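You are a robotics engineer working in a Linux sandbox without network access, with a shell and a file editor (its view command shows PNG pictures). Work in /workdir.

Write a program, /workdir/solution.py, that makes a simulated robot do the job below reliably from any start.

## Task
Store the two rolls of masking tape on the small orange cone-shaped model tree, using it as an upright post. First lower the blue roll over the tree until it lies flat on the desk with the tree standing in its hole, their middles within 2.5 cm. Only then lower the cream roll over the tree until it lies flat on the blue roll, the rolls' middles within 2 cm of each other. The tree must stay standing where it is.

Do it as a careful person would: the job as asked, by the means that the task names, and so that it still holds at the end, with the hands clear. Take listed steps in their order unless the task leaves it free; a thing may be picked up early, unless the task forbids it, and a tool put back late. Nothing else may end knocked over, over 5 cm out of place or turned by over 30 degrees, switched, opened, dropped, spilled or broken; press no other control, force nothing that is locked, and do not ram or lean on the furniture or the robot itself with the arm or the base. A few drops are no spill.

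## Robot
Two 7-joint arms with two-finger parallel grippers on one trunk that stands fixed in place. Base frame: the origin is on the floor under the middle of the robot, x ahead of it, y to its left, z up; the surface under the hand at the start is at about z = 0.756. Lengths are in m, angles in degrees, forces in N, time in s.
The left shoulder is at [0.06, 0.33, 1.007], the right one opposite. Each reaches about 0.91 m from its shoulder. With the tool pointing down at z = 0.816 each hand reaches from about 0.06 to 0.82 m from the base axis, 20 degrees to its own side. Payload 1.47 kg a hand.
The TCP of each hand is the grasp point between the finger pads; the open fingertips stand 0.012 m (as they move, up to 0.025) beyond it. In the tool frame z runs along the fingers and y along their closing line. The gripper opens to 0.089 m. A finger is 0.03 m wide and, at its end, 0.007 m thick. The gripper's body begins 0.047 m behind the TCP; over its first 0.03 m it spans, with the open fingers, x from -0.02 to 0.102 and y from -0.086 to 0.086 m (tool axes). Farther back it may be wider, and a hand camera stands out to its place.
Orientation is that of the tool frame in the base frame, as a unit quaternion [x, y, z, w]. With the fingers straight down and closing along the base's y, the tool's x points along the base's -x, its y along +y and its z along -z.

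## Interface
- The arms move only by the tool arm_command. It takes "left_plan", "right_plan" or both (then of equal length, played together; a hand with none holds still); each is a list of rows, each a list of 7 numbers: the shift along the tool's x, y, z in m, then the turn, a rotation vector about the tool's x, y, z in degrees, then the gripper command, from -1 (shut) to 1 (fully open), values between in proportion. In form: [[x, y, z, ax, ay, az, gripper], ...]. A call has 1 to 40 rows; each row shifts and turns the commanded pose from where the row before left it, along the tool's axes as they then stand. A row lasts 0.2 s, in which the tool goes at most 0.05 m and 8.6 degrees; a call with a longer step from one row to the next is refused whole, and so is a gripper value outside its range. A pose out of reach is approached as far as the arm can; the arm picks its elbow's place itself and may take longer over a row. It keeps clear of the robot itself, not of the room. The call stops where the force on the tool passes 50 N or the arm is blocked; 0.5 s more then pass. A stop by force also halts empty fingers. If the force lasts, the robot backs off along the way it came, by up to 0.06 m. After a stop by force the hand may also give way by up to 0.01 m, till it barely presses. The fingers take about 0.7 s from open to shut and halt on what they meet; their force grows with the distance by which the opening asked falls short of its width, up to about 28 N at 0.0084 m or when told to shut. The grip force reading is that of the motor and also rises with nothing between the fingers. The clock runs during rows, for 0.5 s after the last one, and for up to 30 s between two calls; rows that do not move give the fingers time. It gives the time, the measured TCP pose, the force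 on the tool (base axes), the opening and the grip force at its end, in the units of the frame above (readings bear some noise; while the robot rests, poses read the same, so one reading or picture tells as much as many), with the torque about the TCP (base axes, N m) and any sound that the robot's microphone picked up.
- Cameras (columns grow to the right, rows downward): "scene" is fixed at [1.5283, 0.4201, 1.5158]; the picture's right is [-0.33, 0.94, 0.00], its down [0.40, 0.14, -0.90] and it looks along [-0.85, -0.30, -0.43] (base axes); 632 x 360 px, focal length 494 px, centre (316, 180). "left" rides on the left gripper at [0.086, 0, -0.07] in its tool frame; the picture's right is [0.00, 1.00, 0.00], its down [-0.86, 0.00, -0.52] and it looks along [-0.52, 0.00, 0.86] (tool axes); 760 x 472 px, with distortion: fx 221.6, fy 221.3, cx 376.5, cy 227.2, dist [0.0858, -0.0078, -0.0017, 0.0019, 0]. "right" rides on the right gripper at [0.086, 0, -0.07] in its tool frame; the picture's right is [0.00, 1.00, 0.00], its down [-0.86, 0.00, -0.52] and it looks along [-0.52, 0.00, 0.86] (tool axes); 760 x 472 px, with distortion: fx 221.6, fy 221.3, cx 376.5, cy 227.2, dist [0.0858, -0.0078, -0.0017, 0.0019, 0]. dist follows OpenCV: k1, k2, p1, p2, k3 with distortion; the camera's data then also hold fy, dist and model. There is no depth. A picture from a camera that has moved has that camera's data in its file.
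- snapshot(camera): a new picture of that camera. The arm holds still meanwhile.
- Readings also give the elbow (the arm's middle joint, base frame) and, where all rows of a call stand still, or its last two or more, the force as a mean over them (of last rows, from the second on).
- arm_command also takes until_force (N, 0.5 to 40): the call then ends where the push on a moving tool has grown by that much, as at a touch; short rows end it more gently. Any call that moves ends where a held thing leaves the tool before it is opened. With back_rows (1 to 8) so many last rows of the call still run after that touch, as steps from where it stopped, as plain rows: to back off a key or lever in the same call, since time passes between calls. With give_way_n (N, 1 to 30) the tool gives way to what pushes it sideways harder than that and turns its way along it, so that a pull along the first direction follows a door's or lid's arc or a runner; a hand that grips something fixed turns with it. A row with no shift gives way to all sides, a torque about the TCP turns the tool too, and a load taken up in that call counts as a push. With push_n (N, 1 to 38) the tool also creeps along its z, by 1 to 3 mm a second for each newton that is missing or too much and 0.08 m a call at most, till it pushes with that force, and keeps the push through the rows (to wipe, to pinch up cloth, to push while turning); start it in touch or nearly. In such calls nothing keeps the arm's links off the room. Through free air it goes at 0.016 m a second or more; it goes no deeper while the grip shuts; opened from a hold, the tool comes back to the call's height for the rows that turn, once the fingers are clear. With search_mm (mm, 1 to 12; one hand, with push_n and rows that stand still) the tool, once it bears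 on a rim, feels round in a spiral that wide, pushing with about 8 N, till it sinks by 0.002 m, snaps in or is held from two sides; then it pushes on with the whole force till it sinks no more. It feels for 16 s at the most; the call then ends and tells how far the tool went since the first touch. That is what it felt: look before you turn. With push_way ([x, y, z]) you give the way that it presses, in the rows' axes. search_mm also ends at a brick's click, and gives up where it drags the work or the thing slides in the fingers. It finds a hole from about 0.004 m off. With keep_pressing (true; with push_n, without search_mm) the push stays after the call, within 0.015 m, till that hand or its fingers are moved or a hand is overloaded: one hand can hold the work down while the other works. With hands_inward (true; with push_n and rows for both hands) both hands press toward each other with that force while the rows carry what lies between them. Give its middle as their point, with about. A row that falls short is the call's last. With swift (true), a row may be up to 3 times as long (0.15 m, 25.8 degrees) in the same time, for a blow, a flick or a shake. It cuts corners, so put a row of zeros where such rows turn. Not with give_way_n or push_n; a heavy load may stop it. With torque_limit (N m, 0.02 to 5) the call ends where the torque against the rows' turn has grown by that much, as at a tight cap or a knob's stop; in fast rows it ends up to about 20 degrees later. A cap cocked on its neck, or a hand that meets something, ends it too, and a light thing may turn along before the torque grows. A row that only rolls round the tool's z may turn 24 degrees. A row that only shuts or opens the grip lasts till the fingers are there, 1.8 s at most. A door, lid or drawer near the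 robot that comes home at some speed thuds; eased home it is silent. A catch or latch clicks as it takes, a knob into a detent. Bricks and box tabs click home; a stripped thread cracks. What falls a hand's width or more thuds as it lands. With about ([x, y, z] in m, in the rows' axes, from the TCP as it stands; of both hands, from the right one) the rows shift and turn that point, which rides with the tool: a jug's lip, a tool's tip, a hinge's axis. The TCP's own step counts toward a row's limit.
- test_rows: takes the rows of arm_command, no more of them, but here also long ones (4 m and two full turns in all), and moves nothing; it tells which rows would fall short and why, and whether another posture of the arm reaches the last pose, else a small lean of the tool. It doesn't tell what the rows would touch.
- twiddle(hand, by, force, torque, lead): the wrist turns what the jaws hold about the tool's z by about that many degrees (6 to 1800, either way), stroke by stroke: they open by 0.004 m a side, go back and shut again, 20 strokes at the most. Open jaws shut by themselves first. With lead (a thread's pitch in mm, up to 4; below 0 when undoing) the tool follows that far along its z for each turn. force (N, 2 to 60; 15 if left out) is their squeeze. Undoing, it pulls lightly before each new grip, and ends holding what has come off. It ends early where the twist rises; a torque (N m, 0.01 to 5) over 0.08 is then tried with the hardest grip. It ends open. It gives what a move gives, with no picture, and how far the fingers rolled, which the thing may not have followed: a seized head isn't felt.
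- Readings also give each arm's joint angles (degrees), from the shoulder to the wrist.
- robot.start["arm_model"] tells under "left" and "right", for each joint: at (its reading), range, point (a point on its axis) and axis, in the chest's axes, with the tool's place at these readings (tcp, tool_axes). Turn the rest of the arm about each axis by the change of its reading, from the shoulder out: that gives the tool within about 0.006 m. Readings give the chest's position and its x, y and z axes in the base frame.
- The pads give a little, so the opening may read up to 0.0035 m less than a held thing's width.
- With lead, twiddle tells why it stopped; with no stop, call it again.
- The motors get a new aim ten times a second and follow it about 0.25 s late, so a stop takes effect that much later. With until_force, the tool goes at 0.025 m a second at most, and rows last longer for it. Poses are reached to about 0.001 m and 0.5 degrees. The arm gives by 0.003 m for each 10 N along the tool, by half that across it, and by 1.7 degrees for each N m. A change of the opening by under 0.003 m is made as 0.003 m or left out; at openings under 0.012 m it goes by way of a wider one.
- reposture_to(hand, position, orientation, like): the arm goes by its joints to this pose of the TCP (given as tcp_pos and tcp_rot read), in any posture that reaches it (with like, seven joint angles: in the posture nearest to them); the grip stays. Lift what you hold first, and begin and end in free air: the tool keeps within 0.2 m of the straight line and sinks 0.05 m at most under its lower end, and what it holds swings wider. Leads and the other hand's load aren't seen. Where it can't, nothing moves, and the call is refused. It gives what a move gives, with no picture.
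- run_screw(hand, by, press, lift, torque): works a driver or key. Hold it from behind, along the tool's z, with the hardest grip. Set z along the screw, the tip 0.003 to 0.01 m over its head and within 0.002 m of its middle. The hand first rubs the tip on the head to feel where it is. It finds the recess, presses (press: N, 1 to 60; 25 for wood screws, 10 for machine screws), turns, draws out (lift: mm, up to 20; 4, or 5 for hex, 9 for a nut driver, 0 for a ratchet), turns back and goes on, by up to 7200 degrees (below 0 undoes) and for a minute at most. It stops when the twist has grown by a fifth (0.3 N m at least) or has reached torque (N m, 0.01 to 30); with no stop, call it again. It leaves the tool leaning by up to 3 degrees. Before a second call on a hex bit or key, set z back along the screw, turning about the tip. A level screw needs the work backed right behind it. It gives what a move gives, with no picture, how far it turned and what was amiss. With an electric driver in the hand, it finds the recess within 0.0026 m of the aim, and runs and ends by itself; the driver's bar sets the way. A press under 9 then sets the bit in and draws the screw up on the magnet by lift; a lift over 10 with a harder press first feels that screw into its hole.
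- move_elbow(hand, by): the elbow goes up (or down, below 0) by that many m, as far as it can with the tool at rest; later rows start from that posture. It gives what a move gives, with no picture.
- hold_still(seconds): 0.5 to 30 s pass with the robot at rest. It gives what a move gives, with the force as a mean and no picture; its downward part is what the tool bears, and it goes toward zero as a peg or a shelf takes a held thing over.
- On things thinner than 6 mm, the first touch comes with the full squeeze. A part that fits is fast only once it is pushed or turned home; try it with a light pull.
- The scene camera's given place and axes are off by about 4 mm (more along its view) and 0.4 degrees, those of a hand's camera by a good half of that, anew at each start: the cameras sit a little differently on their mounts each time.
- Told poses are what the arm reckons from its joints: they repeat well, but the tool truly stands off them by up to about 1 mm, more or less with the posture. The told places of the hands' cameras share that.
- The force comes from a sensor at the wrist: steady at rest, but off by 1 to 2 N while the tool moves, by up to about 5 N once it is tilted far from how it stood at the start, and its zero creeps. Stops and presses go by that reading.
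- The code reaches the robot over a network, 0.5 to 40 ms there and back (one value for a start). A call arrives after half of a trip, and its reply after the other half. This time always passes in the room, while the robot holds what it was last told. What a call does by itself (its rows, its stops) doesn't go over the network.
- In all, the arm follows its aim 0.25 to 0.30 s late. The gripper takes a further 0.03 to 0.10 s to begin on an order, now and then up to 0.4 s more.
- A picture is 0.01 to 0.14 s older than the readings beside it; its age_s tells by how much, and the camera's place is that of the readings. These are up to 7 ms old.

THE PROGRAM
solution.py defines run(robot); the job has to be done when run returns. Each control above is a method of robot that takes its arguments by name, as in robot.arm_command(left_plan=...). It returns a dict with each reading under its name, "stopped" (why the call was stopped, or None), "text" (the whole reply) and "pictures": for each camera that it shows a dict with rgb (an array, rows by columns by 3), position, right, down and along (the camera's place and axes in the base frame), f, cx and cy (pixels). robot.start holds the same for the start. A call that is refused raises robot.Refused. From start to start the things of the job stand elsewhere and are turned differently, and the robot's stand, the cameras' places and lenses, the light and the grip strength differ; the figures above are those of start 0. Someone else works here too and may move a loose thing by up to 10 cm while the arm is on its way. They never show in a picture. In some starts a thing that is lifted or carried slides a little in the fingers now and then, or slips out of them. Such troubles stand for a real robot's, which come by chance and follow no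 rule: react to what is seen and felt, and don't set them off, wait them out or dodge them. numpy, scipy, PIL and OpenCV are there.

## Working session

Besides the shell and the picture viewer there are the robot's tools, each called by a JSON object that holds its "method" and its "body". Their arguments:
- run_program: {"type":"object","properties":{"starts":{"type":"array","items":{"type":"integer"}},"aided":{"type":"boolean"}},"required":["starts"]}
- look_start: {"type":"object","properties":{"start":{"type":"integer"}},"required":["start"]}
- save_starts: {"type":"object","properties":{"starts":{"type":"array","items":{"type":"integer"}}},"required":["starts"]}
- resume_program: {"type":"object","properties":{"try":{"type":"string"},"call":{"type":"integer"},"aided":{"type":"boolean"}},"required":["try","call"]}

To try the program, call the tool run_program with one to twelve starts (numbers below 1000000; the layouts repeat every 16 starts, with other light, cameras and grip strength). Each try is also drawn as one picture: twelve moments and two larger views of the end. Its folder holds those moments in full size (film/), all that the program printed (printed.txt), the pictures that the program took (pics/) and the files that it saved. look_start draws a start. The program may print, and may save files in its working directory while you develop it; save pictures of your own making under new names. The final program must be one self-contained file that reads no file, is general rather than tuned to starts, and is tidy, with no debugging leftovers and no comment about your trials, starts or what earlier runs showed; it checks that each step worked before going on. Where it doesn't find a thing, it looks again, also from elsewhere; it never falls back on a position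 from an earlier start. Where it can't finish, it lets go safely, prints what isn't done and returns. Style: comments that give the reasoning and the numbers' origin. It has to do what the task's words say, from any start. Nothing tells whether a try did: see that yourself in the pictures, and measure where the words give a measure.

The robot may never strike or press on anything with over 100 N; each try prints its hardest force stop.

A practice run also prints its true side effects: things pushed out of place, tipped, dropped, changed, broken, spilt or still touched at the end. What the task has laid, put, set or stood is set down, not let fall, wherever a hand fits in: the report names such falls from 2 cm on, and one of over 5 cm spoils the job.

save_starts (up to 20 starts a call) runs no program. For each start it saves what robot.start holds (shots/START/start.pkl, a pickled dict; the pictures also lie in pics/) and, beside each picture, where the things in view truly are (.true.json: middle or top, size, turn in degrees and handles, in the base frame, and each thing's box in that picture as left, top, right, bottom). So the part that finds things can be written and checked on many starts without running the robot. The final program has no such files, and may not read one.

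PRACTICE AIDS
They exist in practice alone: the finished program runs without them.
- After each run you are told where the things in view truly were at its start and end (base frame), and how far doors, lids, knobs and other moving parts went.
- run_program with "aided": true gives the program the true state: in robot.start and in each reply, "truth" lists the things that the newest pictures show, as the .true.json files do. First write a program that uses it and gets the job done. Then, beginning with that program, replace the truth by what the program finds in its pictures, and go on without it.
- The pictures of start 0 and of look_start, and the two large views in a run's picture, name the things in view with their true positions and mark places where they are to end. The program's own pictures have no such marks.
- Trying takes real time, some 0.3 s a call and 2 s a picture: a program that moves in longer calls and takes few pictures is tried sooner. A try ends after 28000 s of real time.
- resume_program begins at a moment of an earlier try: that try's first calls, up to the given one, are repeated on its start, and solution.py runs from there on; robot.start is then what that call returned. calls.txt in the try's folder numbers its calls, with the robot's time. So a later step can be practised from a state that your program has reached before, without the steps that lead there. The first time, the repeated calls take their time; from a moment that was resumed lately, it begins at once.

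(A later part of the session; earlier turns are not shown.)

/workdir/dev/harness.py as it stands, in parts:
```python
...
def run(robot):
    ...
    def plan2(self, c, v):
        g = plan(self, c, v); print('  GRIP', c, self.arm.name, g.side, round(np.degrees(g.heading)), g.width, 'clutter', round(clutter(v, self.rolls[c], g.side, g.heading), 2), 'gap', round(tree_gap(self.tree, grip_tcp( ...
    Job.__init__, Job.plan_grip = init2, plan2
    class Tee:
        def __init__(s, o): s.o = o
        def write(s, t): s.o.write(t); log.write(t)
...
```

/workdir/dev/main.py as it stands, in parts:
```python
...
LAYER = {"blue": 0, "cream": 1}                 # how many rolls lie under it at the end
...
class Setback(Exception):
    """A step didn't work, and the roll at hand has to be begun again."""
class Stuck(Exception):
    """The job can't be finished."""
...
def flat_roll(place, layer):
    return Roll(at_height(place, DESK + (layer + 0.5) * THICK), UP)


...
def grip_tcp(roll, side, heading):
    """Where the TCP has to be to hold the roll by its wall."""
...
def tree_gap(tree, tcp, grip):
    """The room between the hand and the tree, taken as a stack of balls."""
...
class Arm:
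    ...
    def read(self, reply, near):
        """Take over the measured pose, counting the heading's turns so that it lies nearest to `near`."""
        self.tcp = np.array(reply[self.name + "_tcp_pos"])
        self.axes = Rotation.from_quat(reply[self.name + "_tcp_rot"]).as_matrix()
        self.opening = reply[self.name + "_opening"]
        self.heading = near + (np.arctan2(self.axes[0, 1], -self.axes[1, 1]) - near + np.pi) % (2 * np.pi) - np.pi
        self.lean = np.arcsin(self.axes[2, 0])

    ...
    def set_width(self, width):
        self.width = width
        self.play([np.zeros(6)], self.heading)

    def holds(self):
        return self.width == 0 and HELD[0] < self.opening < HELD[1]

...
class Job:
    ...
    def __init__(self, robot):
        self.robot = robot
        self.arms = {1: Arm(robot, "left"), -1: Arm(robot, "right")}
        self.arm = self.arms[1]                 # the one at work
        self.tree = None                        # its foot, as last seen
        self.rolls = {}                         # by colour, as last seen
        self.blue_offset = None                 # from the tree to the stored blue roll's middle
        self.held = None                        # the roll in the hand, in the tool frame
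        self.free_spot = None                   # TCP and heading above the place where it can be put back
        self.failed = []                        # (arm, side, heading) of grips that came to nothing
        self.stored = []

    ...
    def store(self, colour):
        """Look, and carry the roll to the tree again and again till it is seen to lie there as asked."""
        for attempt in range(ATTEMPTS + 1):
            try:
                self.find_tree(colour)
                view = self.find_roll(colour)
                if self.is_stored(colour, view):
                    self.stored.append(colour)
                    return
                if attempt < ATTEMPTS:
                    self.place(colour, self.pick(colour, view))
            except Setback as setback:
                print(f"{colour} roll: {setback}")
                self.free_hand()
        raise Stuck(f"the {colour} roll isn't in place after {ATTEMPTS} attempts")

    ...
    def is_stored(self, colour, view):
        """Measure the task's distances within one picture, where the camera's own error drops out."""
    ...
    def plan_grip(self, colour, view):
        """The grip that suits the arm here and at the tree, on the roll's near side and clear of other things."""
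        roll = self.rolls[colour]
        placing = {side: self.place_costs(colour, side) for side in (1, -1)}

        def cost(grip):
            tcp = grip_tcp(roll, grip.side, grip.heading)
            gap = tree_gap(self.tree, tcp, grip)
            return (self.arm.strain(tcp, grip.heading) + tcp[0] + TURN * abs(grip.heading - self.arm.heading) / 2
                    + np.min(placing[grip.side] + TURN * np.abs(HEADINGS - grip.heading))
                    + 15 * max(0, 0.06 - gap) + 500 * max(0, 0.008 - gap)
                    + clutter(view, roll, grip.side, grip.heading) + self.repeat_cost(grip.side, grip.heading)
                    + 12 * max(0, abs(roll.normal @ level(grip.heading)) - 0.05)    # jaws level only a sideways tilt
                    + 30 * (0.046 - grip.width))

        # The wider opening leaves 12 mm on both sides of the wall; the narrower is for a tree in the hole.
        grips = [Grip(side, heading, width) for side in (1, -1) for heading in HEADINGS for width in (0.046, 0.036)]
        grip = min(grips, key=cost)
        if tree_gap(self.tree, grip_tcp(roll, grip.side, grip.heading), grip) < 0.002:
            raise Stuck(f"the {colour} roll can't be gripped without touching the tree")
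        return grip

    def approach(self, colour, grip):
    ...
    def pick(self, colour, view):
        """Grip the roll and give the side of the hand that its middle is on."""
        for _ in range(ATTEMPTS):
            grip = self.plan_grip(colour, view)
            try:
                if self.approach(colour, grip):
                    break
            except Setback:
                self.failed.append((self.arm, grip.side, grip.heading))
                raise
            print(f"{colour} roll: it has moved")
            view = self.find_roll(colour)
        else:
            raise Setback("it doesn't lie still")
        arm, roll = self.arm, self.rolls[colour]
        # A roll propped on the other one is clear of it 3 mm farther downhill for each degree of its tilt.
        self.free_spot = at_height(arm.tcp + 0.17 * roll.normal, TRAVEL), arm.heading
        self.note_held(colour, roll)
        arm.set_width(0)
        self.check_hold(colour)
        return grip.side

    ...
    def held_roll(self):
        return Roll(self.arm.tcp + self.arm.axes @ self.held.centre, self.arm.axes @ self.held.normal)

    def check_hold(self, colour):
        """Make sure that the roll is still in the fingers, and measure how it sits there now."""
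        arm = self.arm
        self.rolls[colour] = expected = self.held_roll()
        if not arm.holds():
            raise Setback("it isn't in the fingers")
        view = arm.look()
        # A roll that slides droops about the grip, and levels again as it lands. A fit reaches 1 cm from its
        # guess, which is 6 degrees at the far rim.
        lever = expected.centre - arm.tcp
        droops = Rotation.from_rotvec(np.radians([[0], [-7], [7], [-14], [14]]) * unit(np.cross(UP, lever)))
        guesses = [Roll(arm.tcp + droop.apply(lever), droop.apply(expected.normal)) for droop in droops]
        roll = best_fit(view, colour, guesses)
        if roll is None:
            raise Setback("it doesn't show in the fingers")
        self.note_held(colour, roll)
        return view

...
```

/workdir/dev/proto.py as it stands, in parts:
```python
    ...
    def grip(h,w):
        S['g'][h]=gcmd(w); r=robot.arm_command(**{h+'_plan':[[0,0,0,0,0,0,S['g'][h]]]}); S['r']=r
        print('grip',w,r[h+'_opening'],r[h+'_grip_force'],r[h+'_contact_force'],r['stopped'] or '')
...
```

```bash
cd /workdir; python3 - <<'E'
import numpy as np
# start: blue xy, cream xy, tree xy at the end (true values from the run reports)
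D={112:(.374,-.098,.373,-.098,.379,-.089),113:(.457,.096,.457,.093,.459,.107),114:(.286,.174,.286,.174,.284,.184),115:(.401,.061,.4,.061,.41,.06),
116:(.456,.009,.454,.011,.464,.015),117:(.378,.115,.378,.115,.387,.113),118:(.465,.202,.464,.202,.474,.208),119:(.404,.194,.402,.189,.412,.199),
120:(.375,.12,.375,.12,.385,.121),121:(.367,-.171,.364,-.17,.373,-.178),122:(.374,.102,.372,.103,.385,.104),123:(.322,-.33,.324,-.33,.315,-.336),
124:(.397,.137,.394,.137,.404,.142),125:(.41,-.014,.407,-.017,.415,-.006),126:(.388,-.101,.385,-.099,.394,-.093),127:(.321,.256,.323,.258,.319,.265),
4800:(.371,-.097,.371,-.099,.379,-.089),7313:(.457,.097,.457,.095,.459,.107),9122:(.284,.175,.283,.174,.284,.184),15347:(.401,.058,.399,.057,.41,.06),
20420:(.454,.015,.455,.015,.464,.015),33333:(.378,.112,.373,.109,.387,.113),41206:(.467,.202,.465,.201,.474,.208),58711:(.402,.195,.4,.192,.412,.199),
60008:(.384,.111,.384,.11,.385,.121),77001:(.366,-.174,.367,-.172,.373,-.178),81226:(.372,.104,.37,.104,.385,.104),99995:(.322,-.33,.326,-.332,.315,-.336)}
a=np.array(list(D.values())); b=1000*np.hypot(*(a[:,:2]-a[:,4:]).T); c=1000*np.hypot(*(a[:,:2]-a[:,2:4]).T)
print(len(a),'blue-tree',b.min().round(1),b.max().round(1),'cream-blue',c.min().round(1),c.max().round(1))
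E
cat dev/inject.py; for d in runs/01[1245]_*; do echo "== $d"; grep -v "^t=\|^    \|^  snap" $d/log.txt 2>/dev/null | cut -c1-70 | tr '\n' '|' | cut -c1-520; echo; done
```

```text
28 blue-tree 8.1 13.0 cream-blue 0.0 5.8


# ======== practice fault injection (not part of the final program)
_run2 = run
def run(robot):
    x0 = round(robot.start['left_tcp_pos'][1] * 1e4)
    CASES = [('cream', 0.075, 0.035), ('cream', 0.09, 0.10), ('blue', 0.08, 0.03), ('blue', 'oncream', 0.04), ('cream', 0.06, 0.095), ('cream', 0.018, 0.035)]
    import os
    n = int(os.path.basename(os.getcwd()).split('start')[-1]) if 'start' in os.getcwd() else x0
    case = ('cream', 0.08, 0.04) if n != 29 else ('blue', 'oncream', 0.04)
    print('CASE', case, os.getcwd())
    place = Job.place; done = []
    def place2(self, colour, side):
        if colour != case[0] or done: return place(self, colour, side)
        done.append(1); arm = self.arm
        self.carry(colour, self.held_roll().centre, CARRY, step=0.015)
        heading = HEADINGS[np.argmin(self.place_costs(colour, side) + TURN * np.abs(HEADINGS - arm.heading))]
        if case[1] == 'oncream':
            base = self.rolls['cream'].centre; d = 0.07
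            heading = min(HEADINGS, key=lambda h: arm.strain(base, h))
        else:
            base = self.tree if case[1] > 0.03 else self.tree + self.blue_offset; d = case[1]
        target = base - d * inward(side, heading)
        if case[1] == 0.018: target = self.tree - 0.016 * unit(self.blue_offset); heading = min(HEADINGS, key=lambda h: -inward(side, h) @ unit(self.blue_offset) + arm.strain(self.tree, h))
        self.carry(colour, target, CARRY, heading, step=0.025)
        self.carry(colour, target, case[2], step=0.01)
        self.rolls[colour] = self.held_roll()
        self.release()
        raise Setback('injected drop')
    Job.place = place2
    _run2(robot)
== runs/011_start17
  GRIP blue left -1 30 0.046 clutter 0.01 gap 0.043|The blue roll lies flat round the tree, its middle 10 mm from the tree|  GRIP cream left -1 -30 0.046 clutter 0.0 gap 0.191|cream roll: injected drop|The cream roll lies flat round the tree, its middle 10 mm from the blu|Both rolls are stored on the tree.|

== runs/011_start19
  GRIP blue left 1 45 0.046 clutter 0.02 gap 0.122|blue roll: it has moved|  GRIP blue left -1 45 0.046 clutter 0.01 gap 0.131|The blue roll lies flat round the tree, its middle 11 mm from the tree|  GRIP cream right -1 -45 0.046 clutter 0.0 gap 0.228|cream roll: it isn't in the fingers|  GRIP cream right -1 -45 0.046 clutter 0.0 gap 0.23|cream roll: it isn't in the fingers|  GRIP cream right -1 -45 0.046 clutter 0.0 gap 0.115|cream roll: it isn't in the fingers|  GRIP cream right -1 -45 0.046 clutter 0.0 gap 0.123

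== runs/011_start20
  GRIP blue left 1 75 0.046 clutter 0.02 gap 0.277|blue roll: injected drop|  GRIP blue left 1 30 0.046 clutter 0.01 gap 0.045|The blue roll lies flat round the tree, its middle 10 mm from the tree|  GRIP cream right -1 -45 0.046 clutter 0.0 gap 0.084|The cream roll lies flat round the tree, its middle 2 mm from the blue|Both rolls are stored on the tree.|

== runs/011_start22
  GRIP blue left 1 75 0.046 clutter 0.15 gap 0.111|The blue roll lies flat round the tree, its middle 11 mm from the tree|  GRIP cream left -1 -15 0.046 clutter 0.0 gap 0.14|cream roll: injected drop|  GRIP cream left -1 0 0.046 clutter 0.02 gap 0.034|cream roll: it has shifted too far in the fingers|  GRIP cream left -1 0 0.046 clutter 0.02 gap 0.037|cream roll: it has shifted too far in the fingers|  GRIP cream left -1 0 0.046 clutter 0.02 gap 0.033|cream roll: it has shifted too far in the fingers|  GRIP cream l

== runs/011_start24
  GRIP blue left 1 105 0.046 clutter 0.0 gap 0.218|blue roll: it isn't in the fingers|  GRIP blue left 1 105 0.046 clutter 0.0 gap 0.229|blue roll: it isn't in the fingers|  GRIP blue left -1 45 0.046 clutter 0.01 gap 0.065|The blue roll lies flat round the tree, its middle 11 mm from the tree|  GRIP cream left -1 -15 0.046 clutter 0.0 gap 0.175|cream roll: injected drop|  GRIP cream left -1 -15 0.046 clutter 0.0 gap 0.039|cream roll: it has shifted too far in the fingers|  GRIP cream left -1 -15 0.046 clutter 0.0 

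== runs/011_start27
  GRIP blue right 1 0 0.046 clutter 0.01 gap 0.242|blue roll: injected drop|  GRIP blue right 1 0 0.046 clutter 0.02 gap 0.203|blue roll: it has shifted too far in the fingers|  GRIP blue right 1 0 0.046 clutter 0.02 gap 0.204|blue roll: it has shifted too far in the fingers|  GRIP blue right 1 0 0.046 clutter 0.02 gap 0.207|blue roll: it has shifted too far in the fingers|  GRIP blue right 1 0 0.046 clutter 0.02 gap 0.208|blue roll: it has shifted too far in the fingers|  GRIP blue right 1 0 0.046 clutter 0.02 gap

== runs/012_start17
  GRIP blue left -1 30 0.046 clutter 0.01 gap 0.043|blue roll: it has moved|  GRIP blue left -1 0 0.046 clutter 0.0 gap 0.049|The blue roll lies flat round the tree, its middle 11 mm from the tree|  GRIP cream left -1 -30 0.046 clutter 0.0 gap 0.19|cream roll: injected drop|  GRIP cream left -1 -15 0.046 clutter 0.02 gap 0.04|cream roll: it doesn't come to rest where it should|  GRIP cream left -1 -15 0.046 clutter 0.0 gap 0.042|cream roll: it doesn't come to rest where it should|  GRIP cream left -1 -15 0.046 clut

== runs/012_start19
  GRIP blue left 1 45 0.046 clutter 0.02 gap 0.123|blue roll: it isn't in the fingers|  GRIP blue left 1 45 0.046 clutter 0.02 gap 0.121|The blue roll lies flat round the tree, its middle 12 mm from the tree|  GRIP cream right -1 -45 0.046 clutter 0.0 gap 0.228|cream roll: it isn't in the fingers|  GRIP cream right -1 -45 0.046 clutter 0.0 gap 0.158|cream roll: it doesn't show in the fingers|  GRIP cream right -1 -30 0.046 clutter 0.01 gap 0.165|cream roll: it isn't in the fingers|  GRIP cream right -1 -45 0.046 cl

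== runs/012_start20
  GRIP blue left 1 75 0.046 clutter 0.02 gap 0.277|blue roll: injected drop|Can't go on: an upright tree is nowhere to be seen.|Not done: storing the blue and the cream roll.|

== runs/012_start22
  GRIP blue left 1 75 0.046 clutter 0.15 gap 0.111|The blue roll lies flat round the tree, its middle 11 mm from the tree|  GRIP cream left -1 -15 0.046 clutter 0.0 gap 0.141|cream roll: injected drop|  GRIP cream left -1 0 0.046 clutter 0.01 gap 0.033|The cream roll lies flat round the tree, its middle 9 mm from the blue|Both rolls are stored on the tree.|

== runs/012_start24
  GRIP blue left 1 105 0.046 clutter 0.0 gap 0.219|blue roll: it isn't in the fingers|  GRIP blue left 1 105 0.046 clutter 0.0 gap 0.221|blue roll: it isn't in the fingers|  GRIP blue left -1 75 0.046 clutter 0.01 gap 0.216|blue roll: it isn't in the fingers|  GRIP blue left -1 60 0.046 clutter 0.03 gap 0.106|blue roll: it isn't in the fingers|  GRIP blue left -1 -105 0.046 clutter 0.0 gap 0.046|The blue roll lies flat round the tree, its middle 8 mm from the tree'|  GRIP cream left 1 30 0.046 clutter 0.0 gap 0.097

== runs/012_start27
  GRIP blue right 1 0 0.046 clutter 0.01 gap 0.242|blue roll: injected drop|  GRIP blue right 1 15 0.046 clutter 0.0 gap 0.197|blue roll: it has moved|  GRIP blue right 1 0 0.046 clutter 0.01 gap 0.224|The blue roll lies flat round the tree, its middle 9 mm from the tree'|  GRIP cream right -1 -30 0.046 clutter 0.02 gap 0.08|The cream roll lies flat round the tree, its middle 1 mm from the blue|Both rolls are stored on the tree.|

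== runs/014_start17
  GRIP blue left -1 30 0.046 clutter 0.02 gap 0.043|The blue roll lies flat round the tree, within 11 mm of the tree's mid|  GRIP cream left -1 -30 0.046 clutter 0.0 gap 0.191|cream roll: injected drop|The cream roll lies flat round the tree, within 21 mm of the blue roll|  GRIP cream left 1 -30 0.046 clutter 0.16 gap 0.008|The cream roll lies flat round the tree, within 10 mm of the blue roll|Both rolls are stored on the tree.|

== runs/014_start20
  GRIP blue left 1 75 0.046 clutter 0.02 gap 0.277|The blue roll lies flat round the tree, within 10 mm of the tree's mid|  GRIP cream right -1 -30 0.046 clutter 0.02 gap 0.096|cream roll: injected drop|  GRIP cream right -1 -30 0.046 clutter 0.02 gap 0.05|The cream roll lies flat round the tree, within 10 mm of the blue roll|Both rolls are stored on the tree.|

== runs/014_start22
  GRIP blue left 1 75 0.046 clutter 0.15 gap 0.11|The blue roll lies flat round the tree, within 9 mm of the tree's midd|  GRIP cream left -1 -15 0.046 clutter 0.0 gap 0.141|cream roll: injected drop|  GRIP cream left -1 -15 0.046 clutter 0.0 gap 0.05|The cream roll lies flat round the tree, within 10 mm of the blue roll|Both rolls are stored on the tree.|

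== runs/014_start26
  GRIP blue left 1 45 0.046 clutter 0.03 gap 0.159|blue roll: injected drop|  GRIP blue left 1 -90 0.046 clutter 0.09 gap 0.039|The blue roll lies flat round the tree, within 8 mm of the tree's midd|  GRIP cream left 1 15 0.046 clutter 0.09 gap 0.076|The cream roll lies flat round the tree, within 10 mm of the blue roll|Both rolls are stored on the tree.|

== runs/014_start27
  GRIP blue right 1 0 0.046 clutter 0.01 gap 0.242|blue roll: it has moved|  GRIP blue right 1 0 0.046 clutter 0.02 gap 0.266|The blue roll lies flat round the tree, within 10 mm of the tree's mid|  GRIP cream right -1 -30 0.046 clutter 0.02 gap 0.08|cream roll: injected drop|The cream roll lies flat round the tree, within 19 mm of the blue roll|  GRIP cream right -1 30 0.036 clutter 0.19 gap 0.009|The cream roll lies flat round the tree, within 10 mm of the blue roll|Both rolls are stored on the tree.|

== runs/014_start28
  GRIP blue left 1 60 0.046 clutter 0.02 gap 0.206|The blue roll lies flat round the tree, within 11 mm of the tree's mid|  GRIP cream left 1 30 0.046 clutter 0.0 gap 0.112|cream roll: injected drop|  GRIP cream left 1 -60 0.046 clutter 0.17 gap 0.052|cream roll: it has slid too far in the fingers|  GRIP cream left 1 60 0.046 clutter 0.18 gap 0.022|cream roll: it has slid too far in the fingers|  GRIP cream left -1 -105 0.046 clutter 0.29 gap 0.043|cream roll: it has slid too far in the fingers|  GRIP cream left 1 

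== runs/015_start18
  GRIP blue left -1 60 0.046 clutter 0.01 gap 0.14|The blue roll lies flat round the tree, within 12 mm of the tree's mid|  GRIP cream left -1 0 0.046 clutter 0.01 gap 0.146|cream roll: injected drop|  GRIP cream left -1 60 0.046 clutter 0.07 gap 0.043|cream roll: it isn't in the fingers|  GRIP cream left -1 60 0.046 clutter 0.06 gap 0.062|cream roll: it isn't in the fingers|  GRIP cream left -1 60 0.046 clutter 0.07 gap 0.063|The cream roll lies flat round the tree, within 10 mm of the blue roll|Both rolls are sto

== runs/015_start25
  GRIP blue left -1 -75 0.046 clutter 0.0 gap 0.436|The blue roll lies flat round the tree, within 13 mm of the tree's mid|  GRIP cream right 1 -90 0.046 clutter 0.01 gap 0.105|cream roll: it has moved|  GRIP cream right 1 -90 0.046 clutter 0.02 gap 0.158|cream roll: injected drop|  GRIP cream right 1 -15 0.046 clutter 0.03 gap 0.041|cream roll: it doesn't come to rest where it should|  GRIP cream right 1 60 0.046 clutter 0.0 gap 0.068|The cream roll lies flat round the tree, within 10 mm of the blue roll|Both roll

== runs/015_start28
  GRIP blue left 1 60 0.046 clutter 0.04 gap 0.206|The blue roll lies flat round the tree, within 11 mm of the tree's mid|  GRIP cream left 1 30 0.046 clutter 0.01 gap 0.112|cream roll: injected drop|  GRIP cream left 1 30 0.046 clutter 0.08 gap 0.043|The cream roll lies flat round the tree, within 10 mm of the blue roll|Both rolls are stored on the tree.|

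== runs/015_start29
  GRIP blue left -1 75 0.046 clutter 0.05 gap 0.206|blue roll: injected drop|  GRIP blue right 1 -60 0.046 clutter 0.35 gap 0.249|The blue roll lies flat round the tree, within 12 mm of the tree's mid|  GRIP cream right 1 0 0.046 clutter 0.0 gap 0.172|The cream roll lies flat round the tree, within 10 mm of the blue roll|Both rolls are stored on the tree.|
```

View /workdir/runs/018_start58711/film.png

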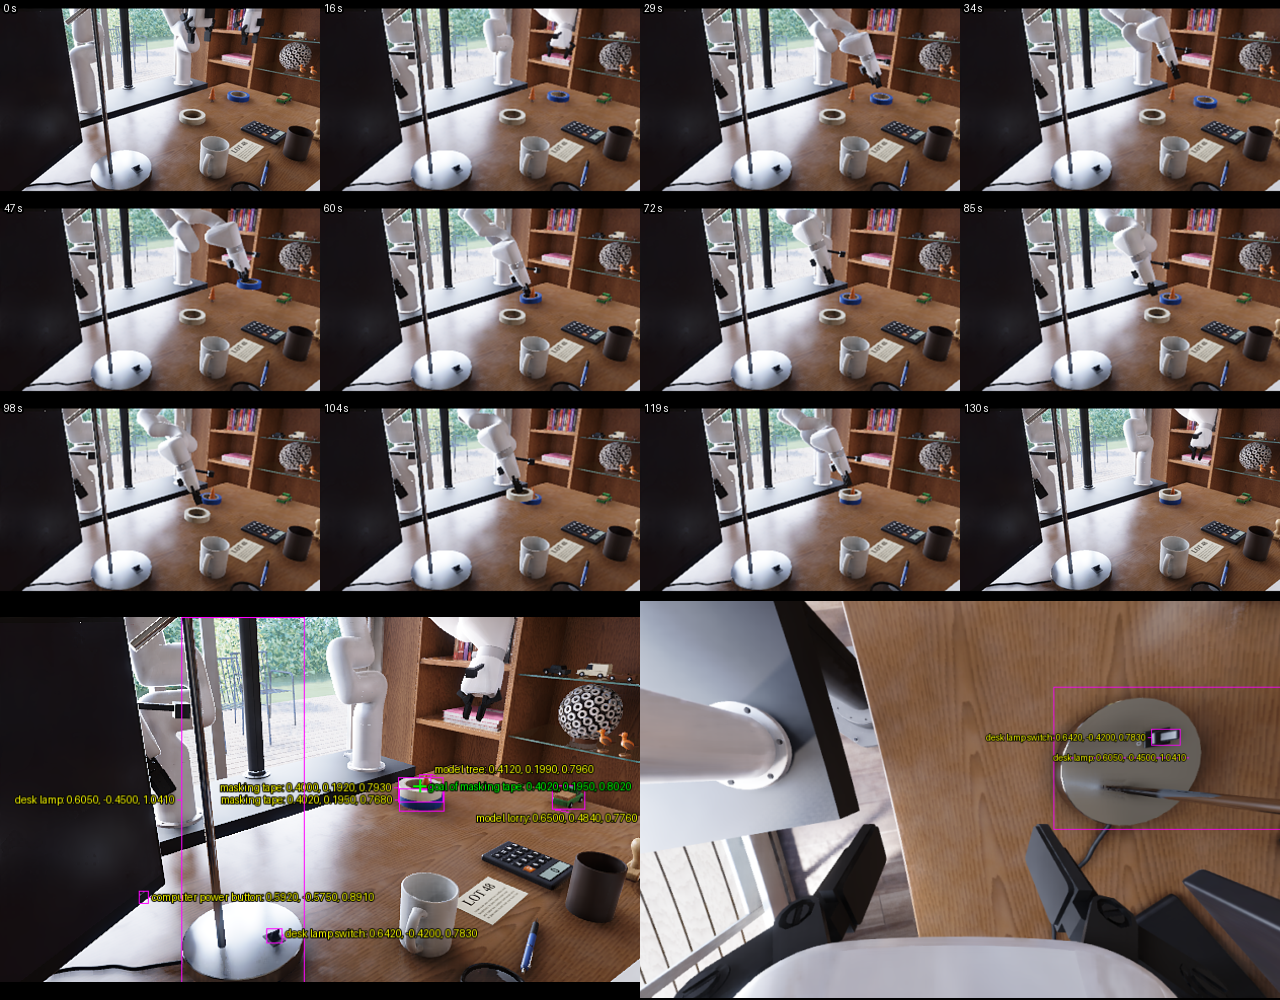

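```bash
cd /workdir; cp dev/main.py dev/main_v2.py; python3 - <<'E'
p='dev/main.py'; s=open(p).read()
def rep(a,b):
    global s
    assert s.count(a)==1,a
    s=s.replace(a,b)
rep("""        self.failed = []                        # (arm, side, heading) of grips that came to nothing
""","""        self.fall = 0.0                         # how far above its seat the roll was when it slipped out
        self.failed = []                        # (arm, side, heading) of grips that came to nothing
""")
rep("""                if self.is_stored(colour, view):
                    self.stored.append(colour)
                    return
""","""                # A roll that fell into place from 2 cm up or more (the task's figure) wasn't lowered.
                # It is taken once more, unless no finger fits in beside the tree.
                fallen, self.fall = self.fall >= 0.02, 0.0
                if self.is_stored(colour, view) and not (fallen and self.plan_grip(colour, view)):
                    self.stored.append(colour)
                    return
""")
rep('''        """The grip that suits the arm here and at the tree, on the roll's near side and clear of other things."""
''','''        """The grip that suits the arm here and at the tree and is clear of other things, or None."""
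''')
rep("""        if tree_gap(self.tree, grip_tcp(roll, grip.side, grip.heading), grip) < 0.002:
            raise Stuck(f"the {colour} roll can't be gripped without touching the tree")
        return grip
""","""        return grip if tree_gap(self.tree, grip_tcp(roll, grip.side, grip.heading), grip) > 0.002 else None
""")
rep("""            grip = self.plan_grip(colour, view)
            try:
""","""            grip = self.plan_grip(colour, view)
            if grip is None:
                raise Stuck(f"the {colour} roll can't be gripped without touching the tree")
            try:
""")
rep("""        if not arm.holds():
            raise Setback("it isn't in the fingers")
""","""        if not arm.holds():
            self.fall = expected.centre[2] - flat_roll(expected.centre, LAYER[colour]).centre[2]
            raise Setback("it isn't in the fingers")
""")
open(p,'w').write(s)
h=open('dev/harness.py').read()
h=h.replace("g = plan(self, c, v); print(","g = plan(self, c, v)\n        if g is None: print('  GRIP none', file=log); return g\n        print(")
open('dev/harness.py','w').write(h)
E
cat > dev/inject2.py <<'E'


# ======== practice fault injection (not part of the final program): let go of each roll once right over the tree
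_run2 = run
def run(robot):
    centre = Job.centre_on_tree; done = []
    def centre2(self, colour, side, view):
        centre(self, colour, side, view)
        if colour not in done:
            done.append(colour)
            print('INJECTED drop of', colour, 'from', round(self.held_roll().centre[2] - 0.768, 3))
            self.arm.set_width(self.arm.opening + 0.012)
            self.check_hold(colour)
    Job.centre_on_tree = centre2
    _run2(robot)
E
cat dev/main.py dev/harness.py dev/inject2.py > solution.py; diff dev/main_v2.py dev/main.py
python3 - <<'E'
# did the cream roll or the tree ever move before the blue roll was stored, in logged practice runs?
import glob,re,numpy as np
for d in sorted(glob.glob('/workdir/runs/*')):
    try: L=open(d+'/log.txt').read().replace('np.float64','').splitlines()
    except FileNotFoundError: continue
    tr=[]
    for l in L:
        if 'injected' in l: break
        m=re.match(r'  snap \d+ \S+ \[.*\] (\[.*?\]) ',l)
        if m: tr.append(eval(m.group(1)))
    if tr:
        tr=np.array(tr); mv=np.linalg.norm(tr[:,:2]-tr[0,:2],axis=1).max()
        if mv>0.004: print(d,'tree moved',round(mv,3))
E
```

```text
476a477
>         self.fall = 0.0                         # how far above its seat the roll was when it slipped out
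503c504,507
<                 if self.is_stored(colour, view):
---
>                 # A roll that fell into place from 2 cm up or more (the task's figure) wasn't lowered.
>                 # It is taken once more, unless no finger fits in beside the tree.
>                 fallen, self.fall = self.fall >= 0.02, 0.0
>                 if self.is_stored(colour, view) and not (fallen and self.plan_grip(colour, view)):
630c634
<         """The grip that suits the arm here and at the tree, on the roll's near side and clear of other things."""
---
>         """The grip that suits the arm here and at the tree and is clear of other things, or None."""
647,649c651
<         if tree_gap(self.tree, grip_tcp(roll, grip.side, grip.heading), grip) < 0.002:
<             raise Stuck(f"the {colour} roll can't be gripped without touching the tree")
<         return grip
---
>         return grip if tree_gap(self.tree, grip_tcp(roll, grip.side, grip.heading), grip) > 0.002 else None
674a677,678
>             if grip is None:
>                 raise Stuck(f"the {colour} roll can't be gripped without touching the tree")
706a711
>             self.fall = expected.centre[2] - flat_roll(expected.centre, LAYER[colour]).centre[2]
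```

{"method": "run_program", "body": {"starts": [17,22,26,27], "aided": true}}

```text
start 17: the program ran to its end; ended at 94 s after 72 calls; force stops 0; side effects: village tipped; village was pushed out of place; parcel tape was dropped, not set down; picture: runs/019_start17/film.png
truly, at the start (base frame, m): masking tape middle [0.316, 0.182, 0.768], turned -46.0 degrees; desk window side top [0.38, -0.01, 0.756], turned 90.0 degrees; masking tape middle [0.413, -0.142, 0.768], turned 138.0 degrees; model tree middle [0.459, 0.107, 0.796], turned 90.0 degrees; desk lamp arm middle [0.596, -0.134, 1.292], turned to 0.1 degrees (shut -15.0, open 35.0); mug middle [0.77, -0.25, 0.803], turned -70.0 degrees; desk lamp middle [0.605, -0.45, 1.041], turned 90.0 degrees; desk lamp switch middle [0.642, -0.42, 0.783], turned to -0.0 degrees (shut 0.0, open 40.0); calculator plus key middle [0.702, 0.062, 0.771], slid to -0.0 (shut 0.0, open 0.002); index card middle [0.765, -0.06, 0.757], turned 94.0 degrees; calculator equals key middle [0.702, 0.084, 0.771], slid to -0.0 (shut 0.0, open 0.002); calculator minus key middle [0.724, 0.062, 0.771], slid to -0.0 (shut 0.0, open 0.002); calculator zero key middle [0.702, 0.128, 0.771], slid to -0.0 (shut 0.0, open 0.002)
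truly, at the end (base frame, m): masking tape middle [0.435, 0.118, 0.768], turned -45.0 degrees; desk window side top [0.38, -0.01, 0.756], turned 90.0 degrees; masking tape middle [0.413, -0.142, 0.768], turned 138.0 degrees; model tree middle [0.429, 0.115, 0.778], turned 70.0 degrees; desk lamp middle [0.605, -0.45, 1.041], turned 90.0 degrees; desk lamp switch middle [0.642, -0.42, 0.783], turned to -0.0 degrees (shut 0.0, open 40.0); model lorry middle [0.65, 0.479, 0.776], turned 90.0 degrees
truly, parts that move: desk lamp arm turns from -15 (shut) to 35 (open) degrees: 0.1 at the start, 0.1 to 0.1 on the way, 0.1 at the end; desk lamp switch turns from 0 (shut) to 40 (open) degrees: -0 at the start, -0 to -0 on the way, -0 at the end; calculator plus key slides from 0 (shut) to 2 (open) mm: -0 at the start, -0 to -0 on the way, -0 at the end; calculator equals key slides from 0 (shut) to 2 (open) mm: -0 at the start, -0 to -0 on the way, -0 at the end; calculator minus key slides from 0 (shut) to 2 (open) mm: -0 at the start, -0 to -0 on the way, -0 at the end; calculator zero key slides from 0 (shut) to 2 (open) mm: -0 at the start, -0 to -0 on the way, -0 at the end; calculator point key slides from 0 (shut) to 2 (open) mm: -0 at the start, -0 to -0 on the way, -0 at the end; calculator one key slides from 0 (shut) to 2 (open) mm: -0 at the start, -0 to -0 on the way, -0 at the end
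blue roll: it has moved
INJECTED drop of blue from 0.102
blue roll: it isn't in the fingers
Can't go on: an upright tree is nowhere to be seen.
Not done: storing the blue and the cream roll.

start 22: the program ran to its end; ended at 95 s after 68 calls; force stops 0; side effects: village tipped; village was pushed out of place; parcel tape was dropped, not set down; picture: runs/019_start22/film.png
truly, at the start (base frame, m): masking tape middle [0.436, 0.385, 0.768], turned 50.0 degrees; desk window side top [0.43, -0.01, 0.756], turned 90.0 degrees; masking tape middle [0.409, 0.031, 0.768], turned 167.0 degrees; model tree middle [0.474, 0.208, 0.796], turned 90.0 degrees; desk lamp arm middle [0.646, -0.134, 1.292], turned to 0.1 degrees (shut -15.0, open 35.0); calculator plus key middle [0.752, 0.062, 0.771], slid to -0.0 (shut 0.0, open 0.002); calculator equals key middle [0.752, 0.084, 0.771], slid to -0.0 (shut 0.0, open 0.002); calculator point key middle [0.752, 0.106, 0.771], slid to -0.0 (shut 0.0, open 0.002); calculator zero key middle [0.752, 0.128, 0.771], slid to -0.0 (shut 0.0, open 0.002); model lorry middle [0.7, 0.431, 0.776], turned 90.0 degrees; calculator minus key middle [0.774, 0.062, 0.771], slid to -0.0 (shut 0.0, open 0.002); calculator three key middle [0.774, 0.084, 0.771], slid to -0.0 (shut 0.0, open 0.002); calculator two key middle [0.774, 0.106, 0.771], slid to -0.0 (shut 0.0, open 0.002); calculator one key middle [0.774, 0.128, 0.771], slid to -0.0 (shut 0.0, open 0.002); calculator times key middle [0.796, 0.062, 0.771], slid to -0.0 (shut 0.0, open 0.002); calculator six key middle [0.796, 0.084, 0.771], slid to -0.0 (shut 0.0, open 0.002)
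truly, at the end (base frame, m): masking tape middle [0.439, 0.213, 0.768], turned 40.0 degrees; desk window side top [0.43, -0.01, 0.756], turned 90.0 degrees; masking tape middle [0.409, 0.031, 0.768], turned 167.0 degrees; model tree middle [0.431, 0.216, 0.778], turned 38.0 degrees; computer power button middle [0.642, -0.574, 0.891], slid to -0.0 (shut 0.0, open 0.002); desk lamp middle [0.655, -0.45, 1.041], turned 90.0 degrees; desk lamp switch middle [0.692, -0.42, 0.783], turned to -0.0 degrees (shut 0.0, open 40.0); model lorry middle [0.7, 0.431, 0.776], turned 90.0 degrees
truly, parts that move: desk lamp arm turns from -15 (shut) to 35 (open) degrees: 0.1 at the start, 0.1 to 0.1 on the way, 0.1 at the end; calculator plus key slides from 0 (shut) to 2 (open) mm: -0 at the start, -0 to -0 on the way, -0 at the end; calculator equals key slides from 0 (shut) to 2 (open) mm: -0 at the start, -0 to -0 on the way, -0 at the end; calculator point key slides from 0 (shut) to 2 (open) mm: -0 at the start, -0 to -0 on the way, -0 at the end; calculator zero key slides from 0 (shut) to 2 (open) mm: -0 at the start, -0 to -0 on the way, -0 at the end; calculator minus key slides from 0 (shut) to 2 (open) mm: -0 at the start, -0 to -0 on the way, -0 at the end; calculator three key slides from 0 (shut) to 2 (open) mm: -0 at the start, -0 to -0 on the way, -0 at the end; calculator two key slides from 0 (shut) to 2 (open) mm: -0 at the start, -0 to -0 on the way, -0 at the end
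INJECTED drop of blue from 0.101
blue roll: it isn't in the fingers
Can't go on: an upright tree is nowhere to be seen.
Not done: storing the blue and the cream roll.

start 26: the program ran to its end; ended at 92 s after 62 calls; force stops 0; side effects: village tipped; village was pushed out of place; parcel tape was dropped, not set down; picture: runs/019_start26/film.png
truly, at the start (base frame, m): masking tape middle [0.488, 0.315, 0.768], turned 178.0 degrees; desk window side top [0.38, -0.01, 0.756], turned 90.0 degrees; masking tape middle [0.343, -0.107, 0.768], turned 137.0 degrees; model tree middle [0.385, 0.104, 0.796], turned 90.0 degrees; model lorry middle [0.65, 0.492, 0.776], turned 90.0 degrees; calculator plus key middle [0.702, 0.062, 0.771], slid to -0.0 (shut 0.0, open 0.002); calculator equals key middle [0.702, 0.084, 0.771], slid to -0.0 (shut 0.0, open 0.002); calculator minus key middle [0.724, 0.062, 0.771], slid to -0.0 (shut 0.0, open 0.002); mug middle [0.77, -0.25, 0.803], turned -70.0 degrees; index card middle [0.765, -0.06, 0.757], turned 94.0 degrees; calculator point key middle [0.702, 0.106, 0.771], slid to -0.0 (shut 0.0, open 0.002); calculator three key middle [0.724, 0.084, 0.771], slid to -0.0 (shut 0.0, open 0.002); calculator times key middle [0.746, 0.062, 0.771], slid to -0.0 (shut 0.0, open 0.002); calculator zero key middle [0.702, 0.128, 0.771], slid to -0.0 (shut 0.0, open 0.002); calculator two key middle [0.724, 0.106, 0.771], slid to -0.0 (shut 0.0, open 0.002); calculator six key middle [0.746, 0.084, 0.771], slid to -0.0 (shut 0.0, open 0.002)
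truly, at the end (base frame, m): masking tape middle [0.361, 0.118, 0.768], turned 176.0 degrees; desk window side top [0.38, -0.01, 0.756], turned 90.0 degrees; masking tape middle [0.343, -0.107, 0.768], turned 137.0 degrees; model tree middle [0.338, 0.126, 0.784], turned 79.0 degrees; desk lamp middle [0.605, -0.45, 1.041], turned 90.0 degrees; desk lamp switch middle [0.642, -0.42, 0.783], turned to -0.0 degrees (shut 0.0, open 40.0)
truly, parts that move: calculator plus key slides from 0 (shut) to 2 (open) mm: -0 at the start, -0 to -0 on the way, -0 at the end; calculator equals key slides from 0 (shut) to 2 (open) mm: -0 at the start, -0 to -0 on the way, -0 at the end; calculator minus key slides from 0 (shut) to 2 (open) mm: -0 at the start, -0 to -0 on the way, -0 at the end; calculator point key slides from 0 (shut) to 2 (open) mm: -0 at the start, -0 to -0 on the way, -0 at the end; calculator three key slides from 0 (shut) to 2 (open) mm: -0 at the start, -0 to -0 on the way, -0 at the end; calculator times key slides from 0 (shut) to 2 (open) mm: -0 at the start, -0 to -0 on the way, -0 at the end; calculator zero key slides from 0 (shut) to 2 (open) mm: -0 at the start, -0 to -0 on the way, -0 at the end; calculator two key slides from 0 (shut) to 2 (open) mm: -0 at the start, -0 to -0 on the way, -0 at the end
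INJECTED drop of blue from 0.1
blue roll: it isn't in the fingers
Can't go on: an upright tree is nowhere to be seen.
Not done: storing the blue and the cream roll.

start 27: the program ran to its end; ended at 259 s after 193 calls; force stops 0; side effects: village tipped; village was pushed out of place; parcel tape was dropped, not set down; village was to be left alone; picture: runs/019_start27/film.png
truly, at the start (base frame, m): masking tape middle [0.366, -0.037, 0.768], turned 177.0 degrees; desk window side top [0.38, -0.06, 0.756], turned 90.0 degrees; masking tape middle [0.487, -0.192, 0.768], turned 33.0 degrees; model tree middle [0.315, -0.336, 0.796], turned 90.0 degrees; desk lamp middle [0.605, -0.5, 1.041], turned 90.0 degrees; desk lamp arm middle [0.596, -0.184, 1.292], turned to 0.1 degrees (shut -15.0, open 35.0); desk lamp switch middle [0.642, -0.47, 0.783], turned to -0.0 degrees (shut 0.0, open 40.0); calculator plus key middle [0.702, 0.012, 0.771], slid to -0.0 (shut 0.0, open 0.002); calculator equals key middle [0.702, 0.034, 0.771], slid to -0.0 (shut 0.0, open 0.002); calculator point key middle [0.702, 0.056, 0.771], slid to -0.0 (shut 0.0, open 0.002); calculator zero key middle [0.702, 0.078, 0.771], slid to -0.0 (shut 0.0, open 0.002); calculator minus key middle [0.724, 0.012, 0.771], slid to -0.0 (shut 0.0, open 0.002); calculator three key middle [0.724, 0.034, 0.771], slid to -0.0 (shut 0.0, open 0.002); model lorry middle [0.65, 0.175, 0.776], turned 90.0 degrees; calculator two key middle [0.724, 0.056, 0.771], slid to -0.0 (shut 0.0, open 0.002); calculator one key middle [0.724, 0.078, 0.771], slid to -0.0 (shut 0.0, open 0.002)
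truly, at the end (base frame, m): masking tape middle [0.356, -0.326, 0.768], turned 116.0 degrees; desk window side top [0.38, -0.06, 0.756], turned 90.0 degrees; masking tape middle [0.393, -0.259, 0.785], turned 108.0 degrees; model tree middle [0.37, -0.347, 0.785], turned 57.0 degrees; desk lamp middle [0.605, -0.5, 1.041], turned 90.0 degrees; desk lamp switch middle [0.642, -0.47, 0.783], turned to -0.0 degrees (shut 0.0, open 40.0); model lorry middle [0.65, 0.175, 0.776], turned 90.0 degrees
truly, parts that move: desk lamp arm turns from -15 (shut) to 35 (open) degrees: 0.1 at the start, 0.1 to 0.1 on the way, 0.1 at the end; desk lamp switch turns from 0 (shut) to 40 (open) degrees: -0 at the start, -0 to -0 on the way, -0 at the end; calculator plus key slides from 0 (shut) to 2 (open) mm: -0 at the start, -0 to -0 on the way, -0 at the end; calculator equals key slides from 0 (shut) to 2 (open) mm: -0 at the start, -0 to -0 on the way, -0 at the end; calculator point key slides from 0 (shut) to 2 (open) mm: -0 at the start, -0 to -0 on the way, -0 at the end; calculator zero key slides from 0 (shut) to 2 (open) mm: -0 at the start, -0 to -0 on the way, -0 at the end; calculator minus key slides from 0 (shut) to 2 (open) mm: -0 at the start, -0 to -0 on the way, -0 at the end; calculator three key slides from 0 (shut) to 2 (open) mm: -0 at the start, -0 to -0 on the way, -0 at the end
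INJECTED drop of blue from 0.103
blue roll: it isn't in the fingers
The blue roll lies flat round the tree, within 22 mm of the tree's middle.
blue roll: it doesn't come to rest where it should
The blue roll lies flat round the tree, within 16 mm of the tree's middle.
INJECTED drop of cream from 0.101
cream roll: it isn't in the fingers
Can't go on: an upright tree is nowhere to be seen.
Not done: storing the cream roll.
```

```bash
cd /workdir; cp dev/main_v2.py solution.py; cmp solution.py runs/018_start99995/solution.py && echo "solution.py = the 28/28 version"; for s in 22 27; do echo "== $s"; sed 's/np.float64//g; s/array//g' runs/019_start$s/log.txt | grep -A22 "INJECTED drop of blue" | cut -c1-170; done
```

```text
solution.py = the 28/28 version
== 22
INJECTED drop of blue from 0.101
t=42.4 l centre2<place n1 [0.42, 0.2099, 0.8901] 75 o 0.0335 F [-0.2, 0.0, 0.1] q [-47, -27, 75, 140, 3, 52, 98] 
blue roll: it isn't in the fingers
t=43.1 l go<rise n1 [0.4203, 0.2092, 0.9069] 75 o 0.0335 F [0.3, -0.2, 0.3] q [-45, -28, 72, 138, 3, 56, 97] 
t=44.0 l free_hand<store n1 [0.42, 0.2096, 0.9067] 75 o 0.0456 F [-0.2, -0.1, 0.2] q [-45, -28, 72, 138, 3, 56, 97] 
t=46.0 l go<look_at n7 [0.3601, 0.144, 0.9049] 30 o 0.0456 F [-0.4, 0.1, -0.1] q [-8, -36, 52, 155, 8, 40, 64] 
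  snap 10 look_at [([0.439, 0.213, 0.768], 0), ([0.409, 0.031, 0.768], 0)] [0.431, 0.216, 0.778] 77
     fit_tree ([0.4448, 0.1926, 0.756], 'score', ([0.93]), ([1.]))
     see_tree [0.4448, 0.1926, 0.756]
t=47.9 l go<stands n3 [0.3998, 0.0746, 0.9051] 30 o 0.0456 F [-0.4, -0.1, -0.2] q [-27, -23, 71, 140, -2, 41, 75] 
  snap 11 stands [([0.439, 0.213, 0.768], 0), ([0.409, 0.031, 0.768], 0)] [0.431, 0.216, 0.778] 77
     fit_tree ([0.432, 0.1974, 0.756], 'score', ([0.84]), ([1.]))
t=49.4 l go<look_at n4 [0.3015, 0.118, 0.9061] 45 o 0.0456 F [-0.2, -0.5, -0.2] q [-4, -41, 58, 151, 12, 54, 84] 
  snap 12 look_at [([0.439, 0.213, 0.768], 0), ([0.409, 0.031, 0.768], 0)] [0.431, 0.216, 0.778] 77
     fit_tree ([0.4442, 0.193, 0.756], 'score', ([0.79]), ([1.]))
     see_tree [0.4442, 0.193, 0.756]
t=51.2 l go<stands n3 [0.358, 0.0606, 0.9062] 45 o 0.0456 F [-0.2, 0.1, 0.2] q [-27, -29, 76, 137, 6, 52, 88] 
  snap 13 stands [([0.439, 0.213, 0.768], 0), ([0.409, 0.031, 0.768], 0)] [0.431, 0.216, 0.778] 77
     fit_tree ([0.4457, 0.1955, 0.756], 'score', ([0.83]), ([1.]))
t=52.5 l go<look_at n3 [0.3312, 0.1289, 0.9059] 30 o 0.0456 F [-0.3, -0.1, 0.1] q [-2, -40, 52, 156, 10, 44, 68] 
  snap 14 look_at [([0.439, 0.213, 0.768], 0), ([0.409, 0.031, 0.768], 0)] [0.431, 0.216, 0.778] 77
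     fit_tree ([0.4416, 0.1929, 0.756], 'score', ([0.9]), ([1.]))
     see_tree [0.4416, 0.1929, 0.756]
== 27
INJECTED drop of blue from 0.103
t=44.9 r centre2<place n1 [0.3613, -0.3124, 0.8906] -75 o 0.0328 F [-0.7, 0.7, 1.2] q [-42, -51, 62, 158, 25, 53, 68] 
blue roll: it isn't in the fingers
t=45.7 r go<rise n1 [0.3615, -0.3123, 0.9061] -75 o 0.0328 F [-0.1, 0.4, 1.2] q [-40, -53, 59, 157, 24, 56, 68] 
t=46.7 r free_hand<store n1 [0.3617, -0.3122, 0.9063] -75 o 0.0456 F [-0.5, 0.1, 1.1] q [-40, -53, 59, 156, 24, 56, 68] 
t=48.1 r go<look_at n4 [0.2796, -0.2143, 0.9051] -75 o 0.0456 F [-0.6, 0.5, 0.9] q [-20, -65, 61, 156, 30, 74, 83] 
  snap 10 look_at [([0.351, -0.331, 0.768], 0), ([0.487, -0.192, 0.768], 0)] [0.35, -0.335, 0.778] 79
     fit_tree ([0.367, -0.3165, 0.756], 'score', ([0.91]), ([1.]))
     see_tree [0.367, -0.3165, 0.756]
t=50.0 r go<stands n3 [0.3579, -0.1932, 0.9052] -75 o 0.0456 F [-0.6, -0.2, 0.7] q [-39, -53, 71, 144, 28, 66, 82] 
  snap 11 stands [([0.351, -0.331, 0.768], 0), ([0.487, -0.192, 0.768], 0)] [0.35, -0.335, 0.778] 79
     fit_tree ([0.3668, -0.3221, 0.756], 'score', ([0.73]), ([1.]))
t=51.3 r go<look_at n3 [0.2801, -0.2093, 0.9057] -90 o 0.0456 F [-0.2, 0.0, 0.8] q [-27, -64, 64, 151, 31, 79, 94] 
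  snap 12 look_at [([0.351, -0.331, 0.768], 0), ([0.487, -0.192, 0.768], 0)] [0.35, -0.335, 0.778] 79
     fit_tree ([0.3643, -0.3152, 0.756], 'score', ([0.84]), ([1.]))
     see_tree [0.3643, -0.3152, 0.756]
t=53.2 r go<stands n3 [0.3604, -0.2094, 0.9055] -90 o 0.0456 F [-0.2, 0.5, 1.0] q [-47, -54, 73, 140, 29, 71, 90] 
  snap 13 stands [([0.351, -0.331, 0.768], 0), ([0.487, -0.192, 0.768], 0)] [0.35, -0.335, 0.778] 79
     fit_tree ([0.3678, -0.3182, 0.756], 'score', ([0.91]), ([1.]))
t=54.7 r go<look_at n4 [0.2989, -0.2034, 0.9056] -60 o 0.0456 F [-0.3, 0.2, 1.4] q [-16, -62, 60, 158, 29, 65, 72] 
  snap 14 look_at [([0.351, -0.331, 0.768], 0), ([0.487, -0.192, 0.768], 0)] [0.35, -0.335, 0.778] 79
     fit_tree ([0.3683, -0.3173, 0.756], 'score', ([0.69]), ([1.]))
     see_tree [0.3683, -0.3173, 0.756]
```

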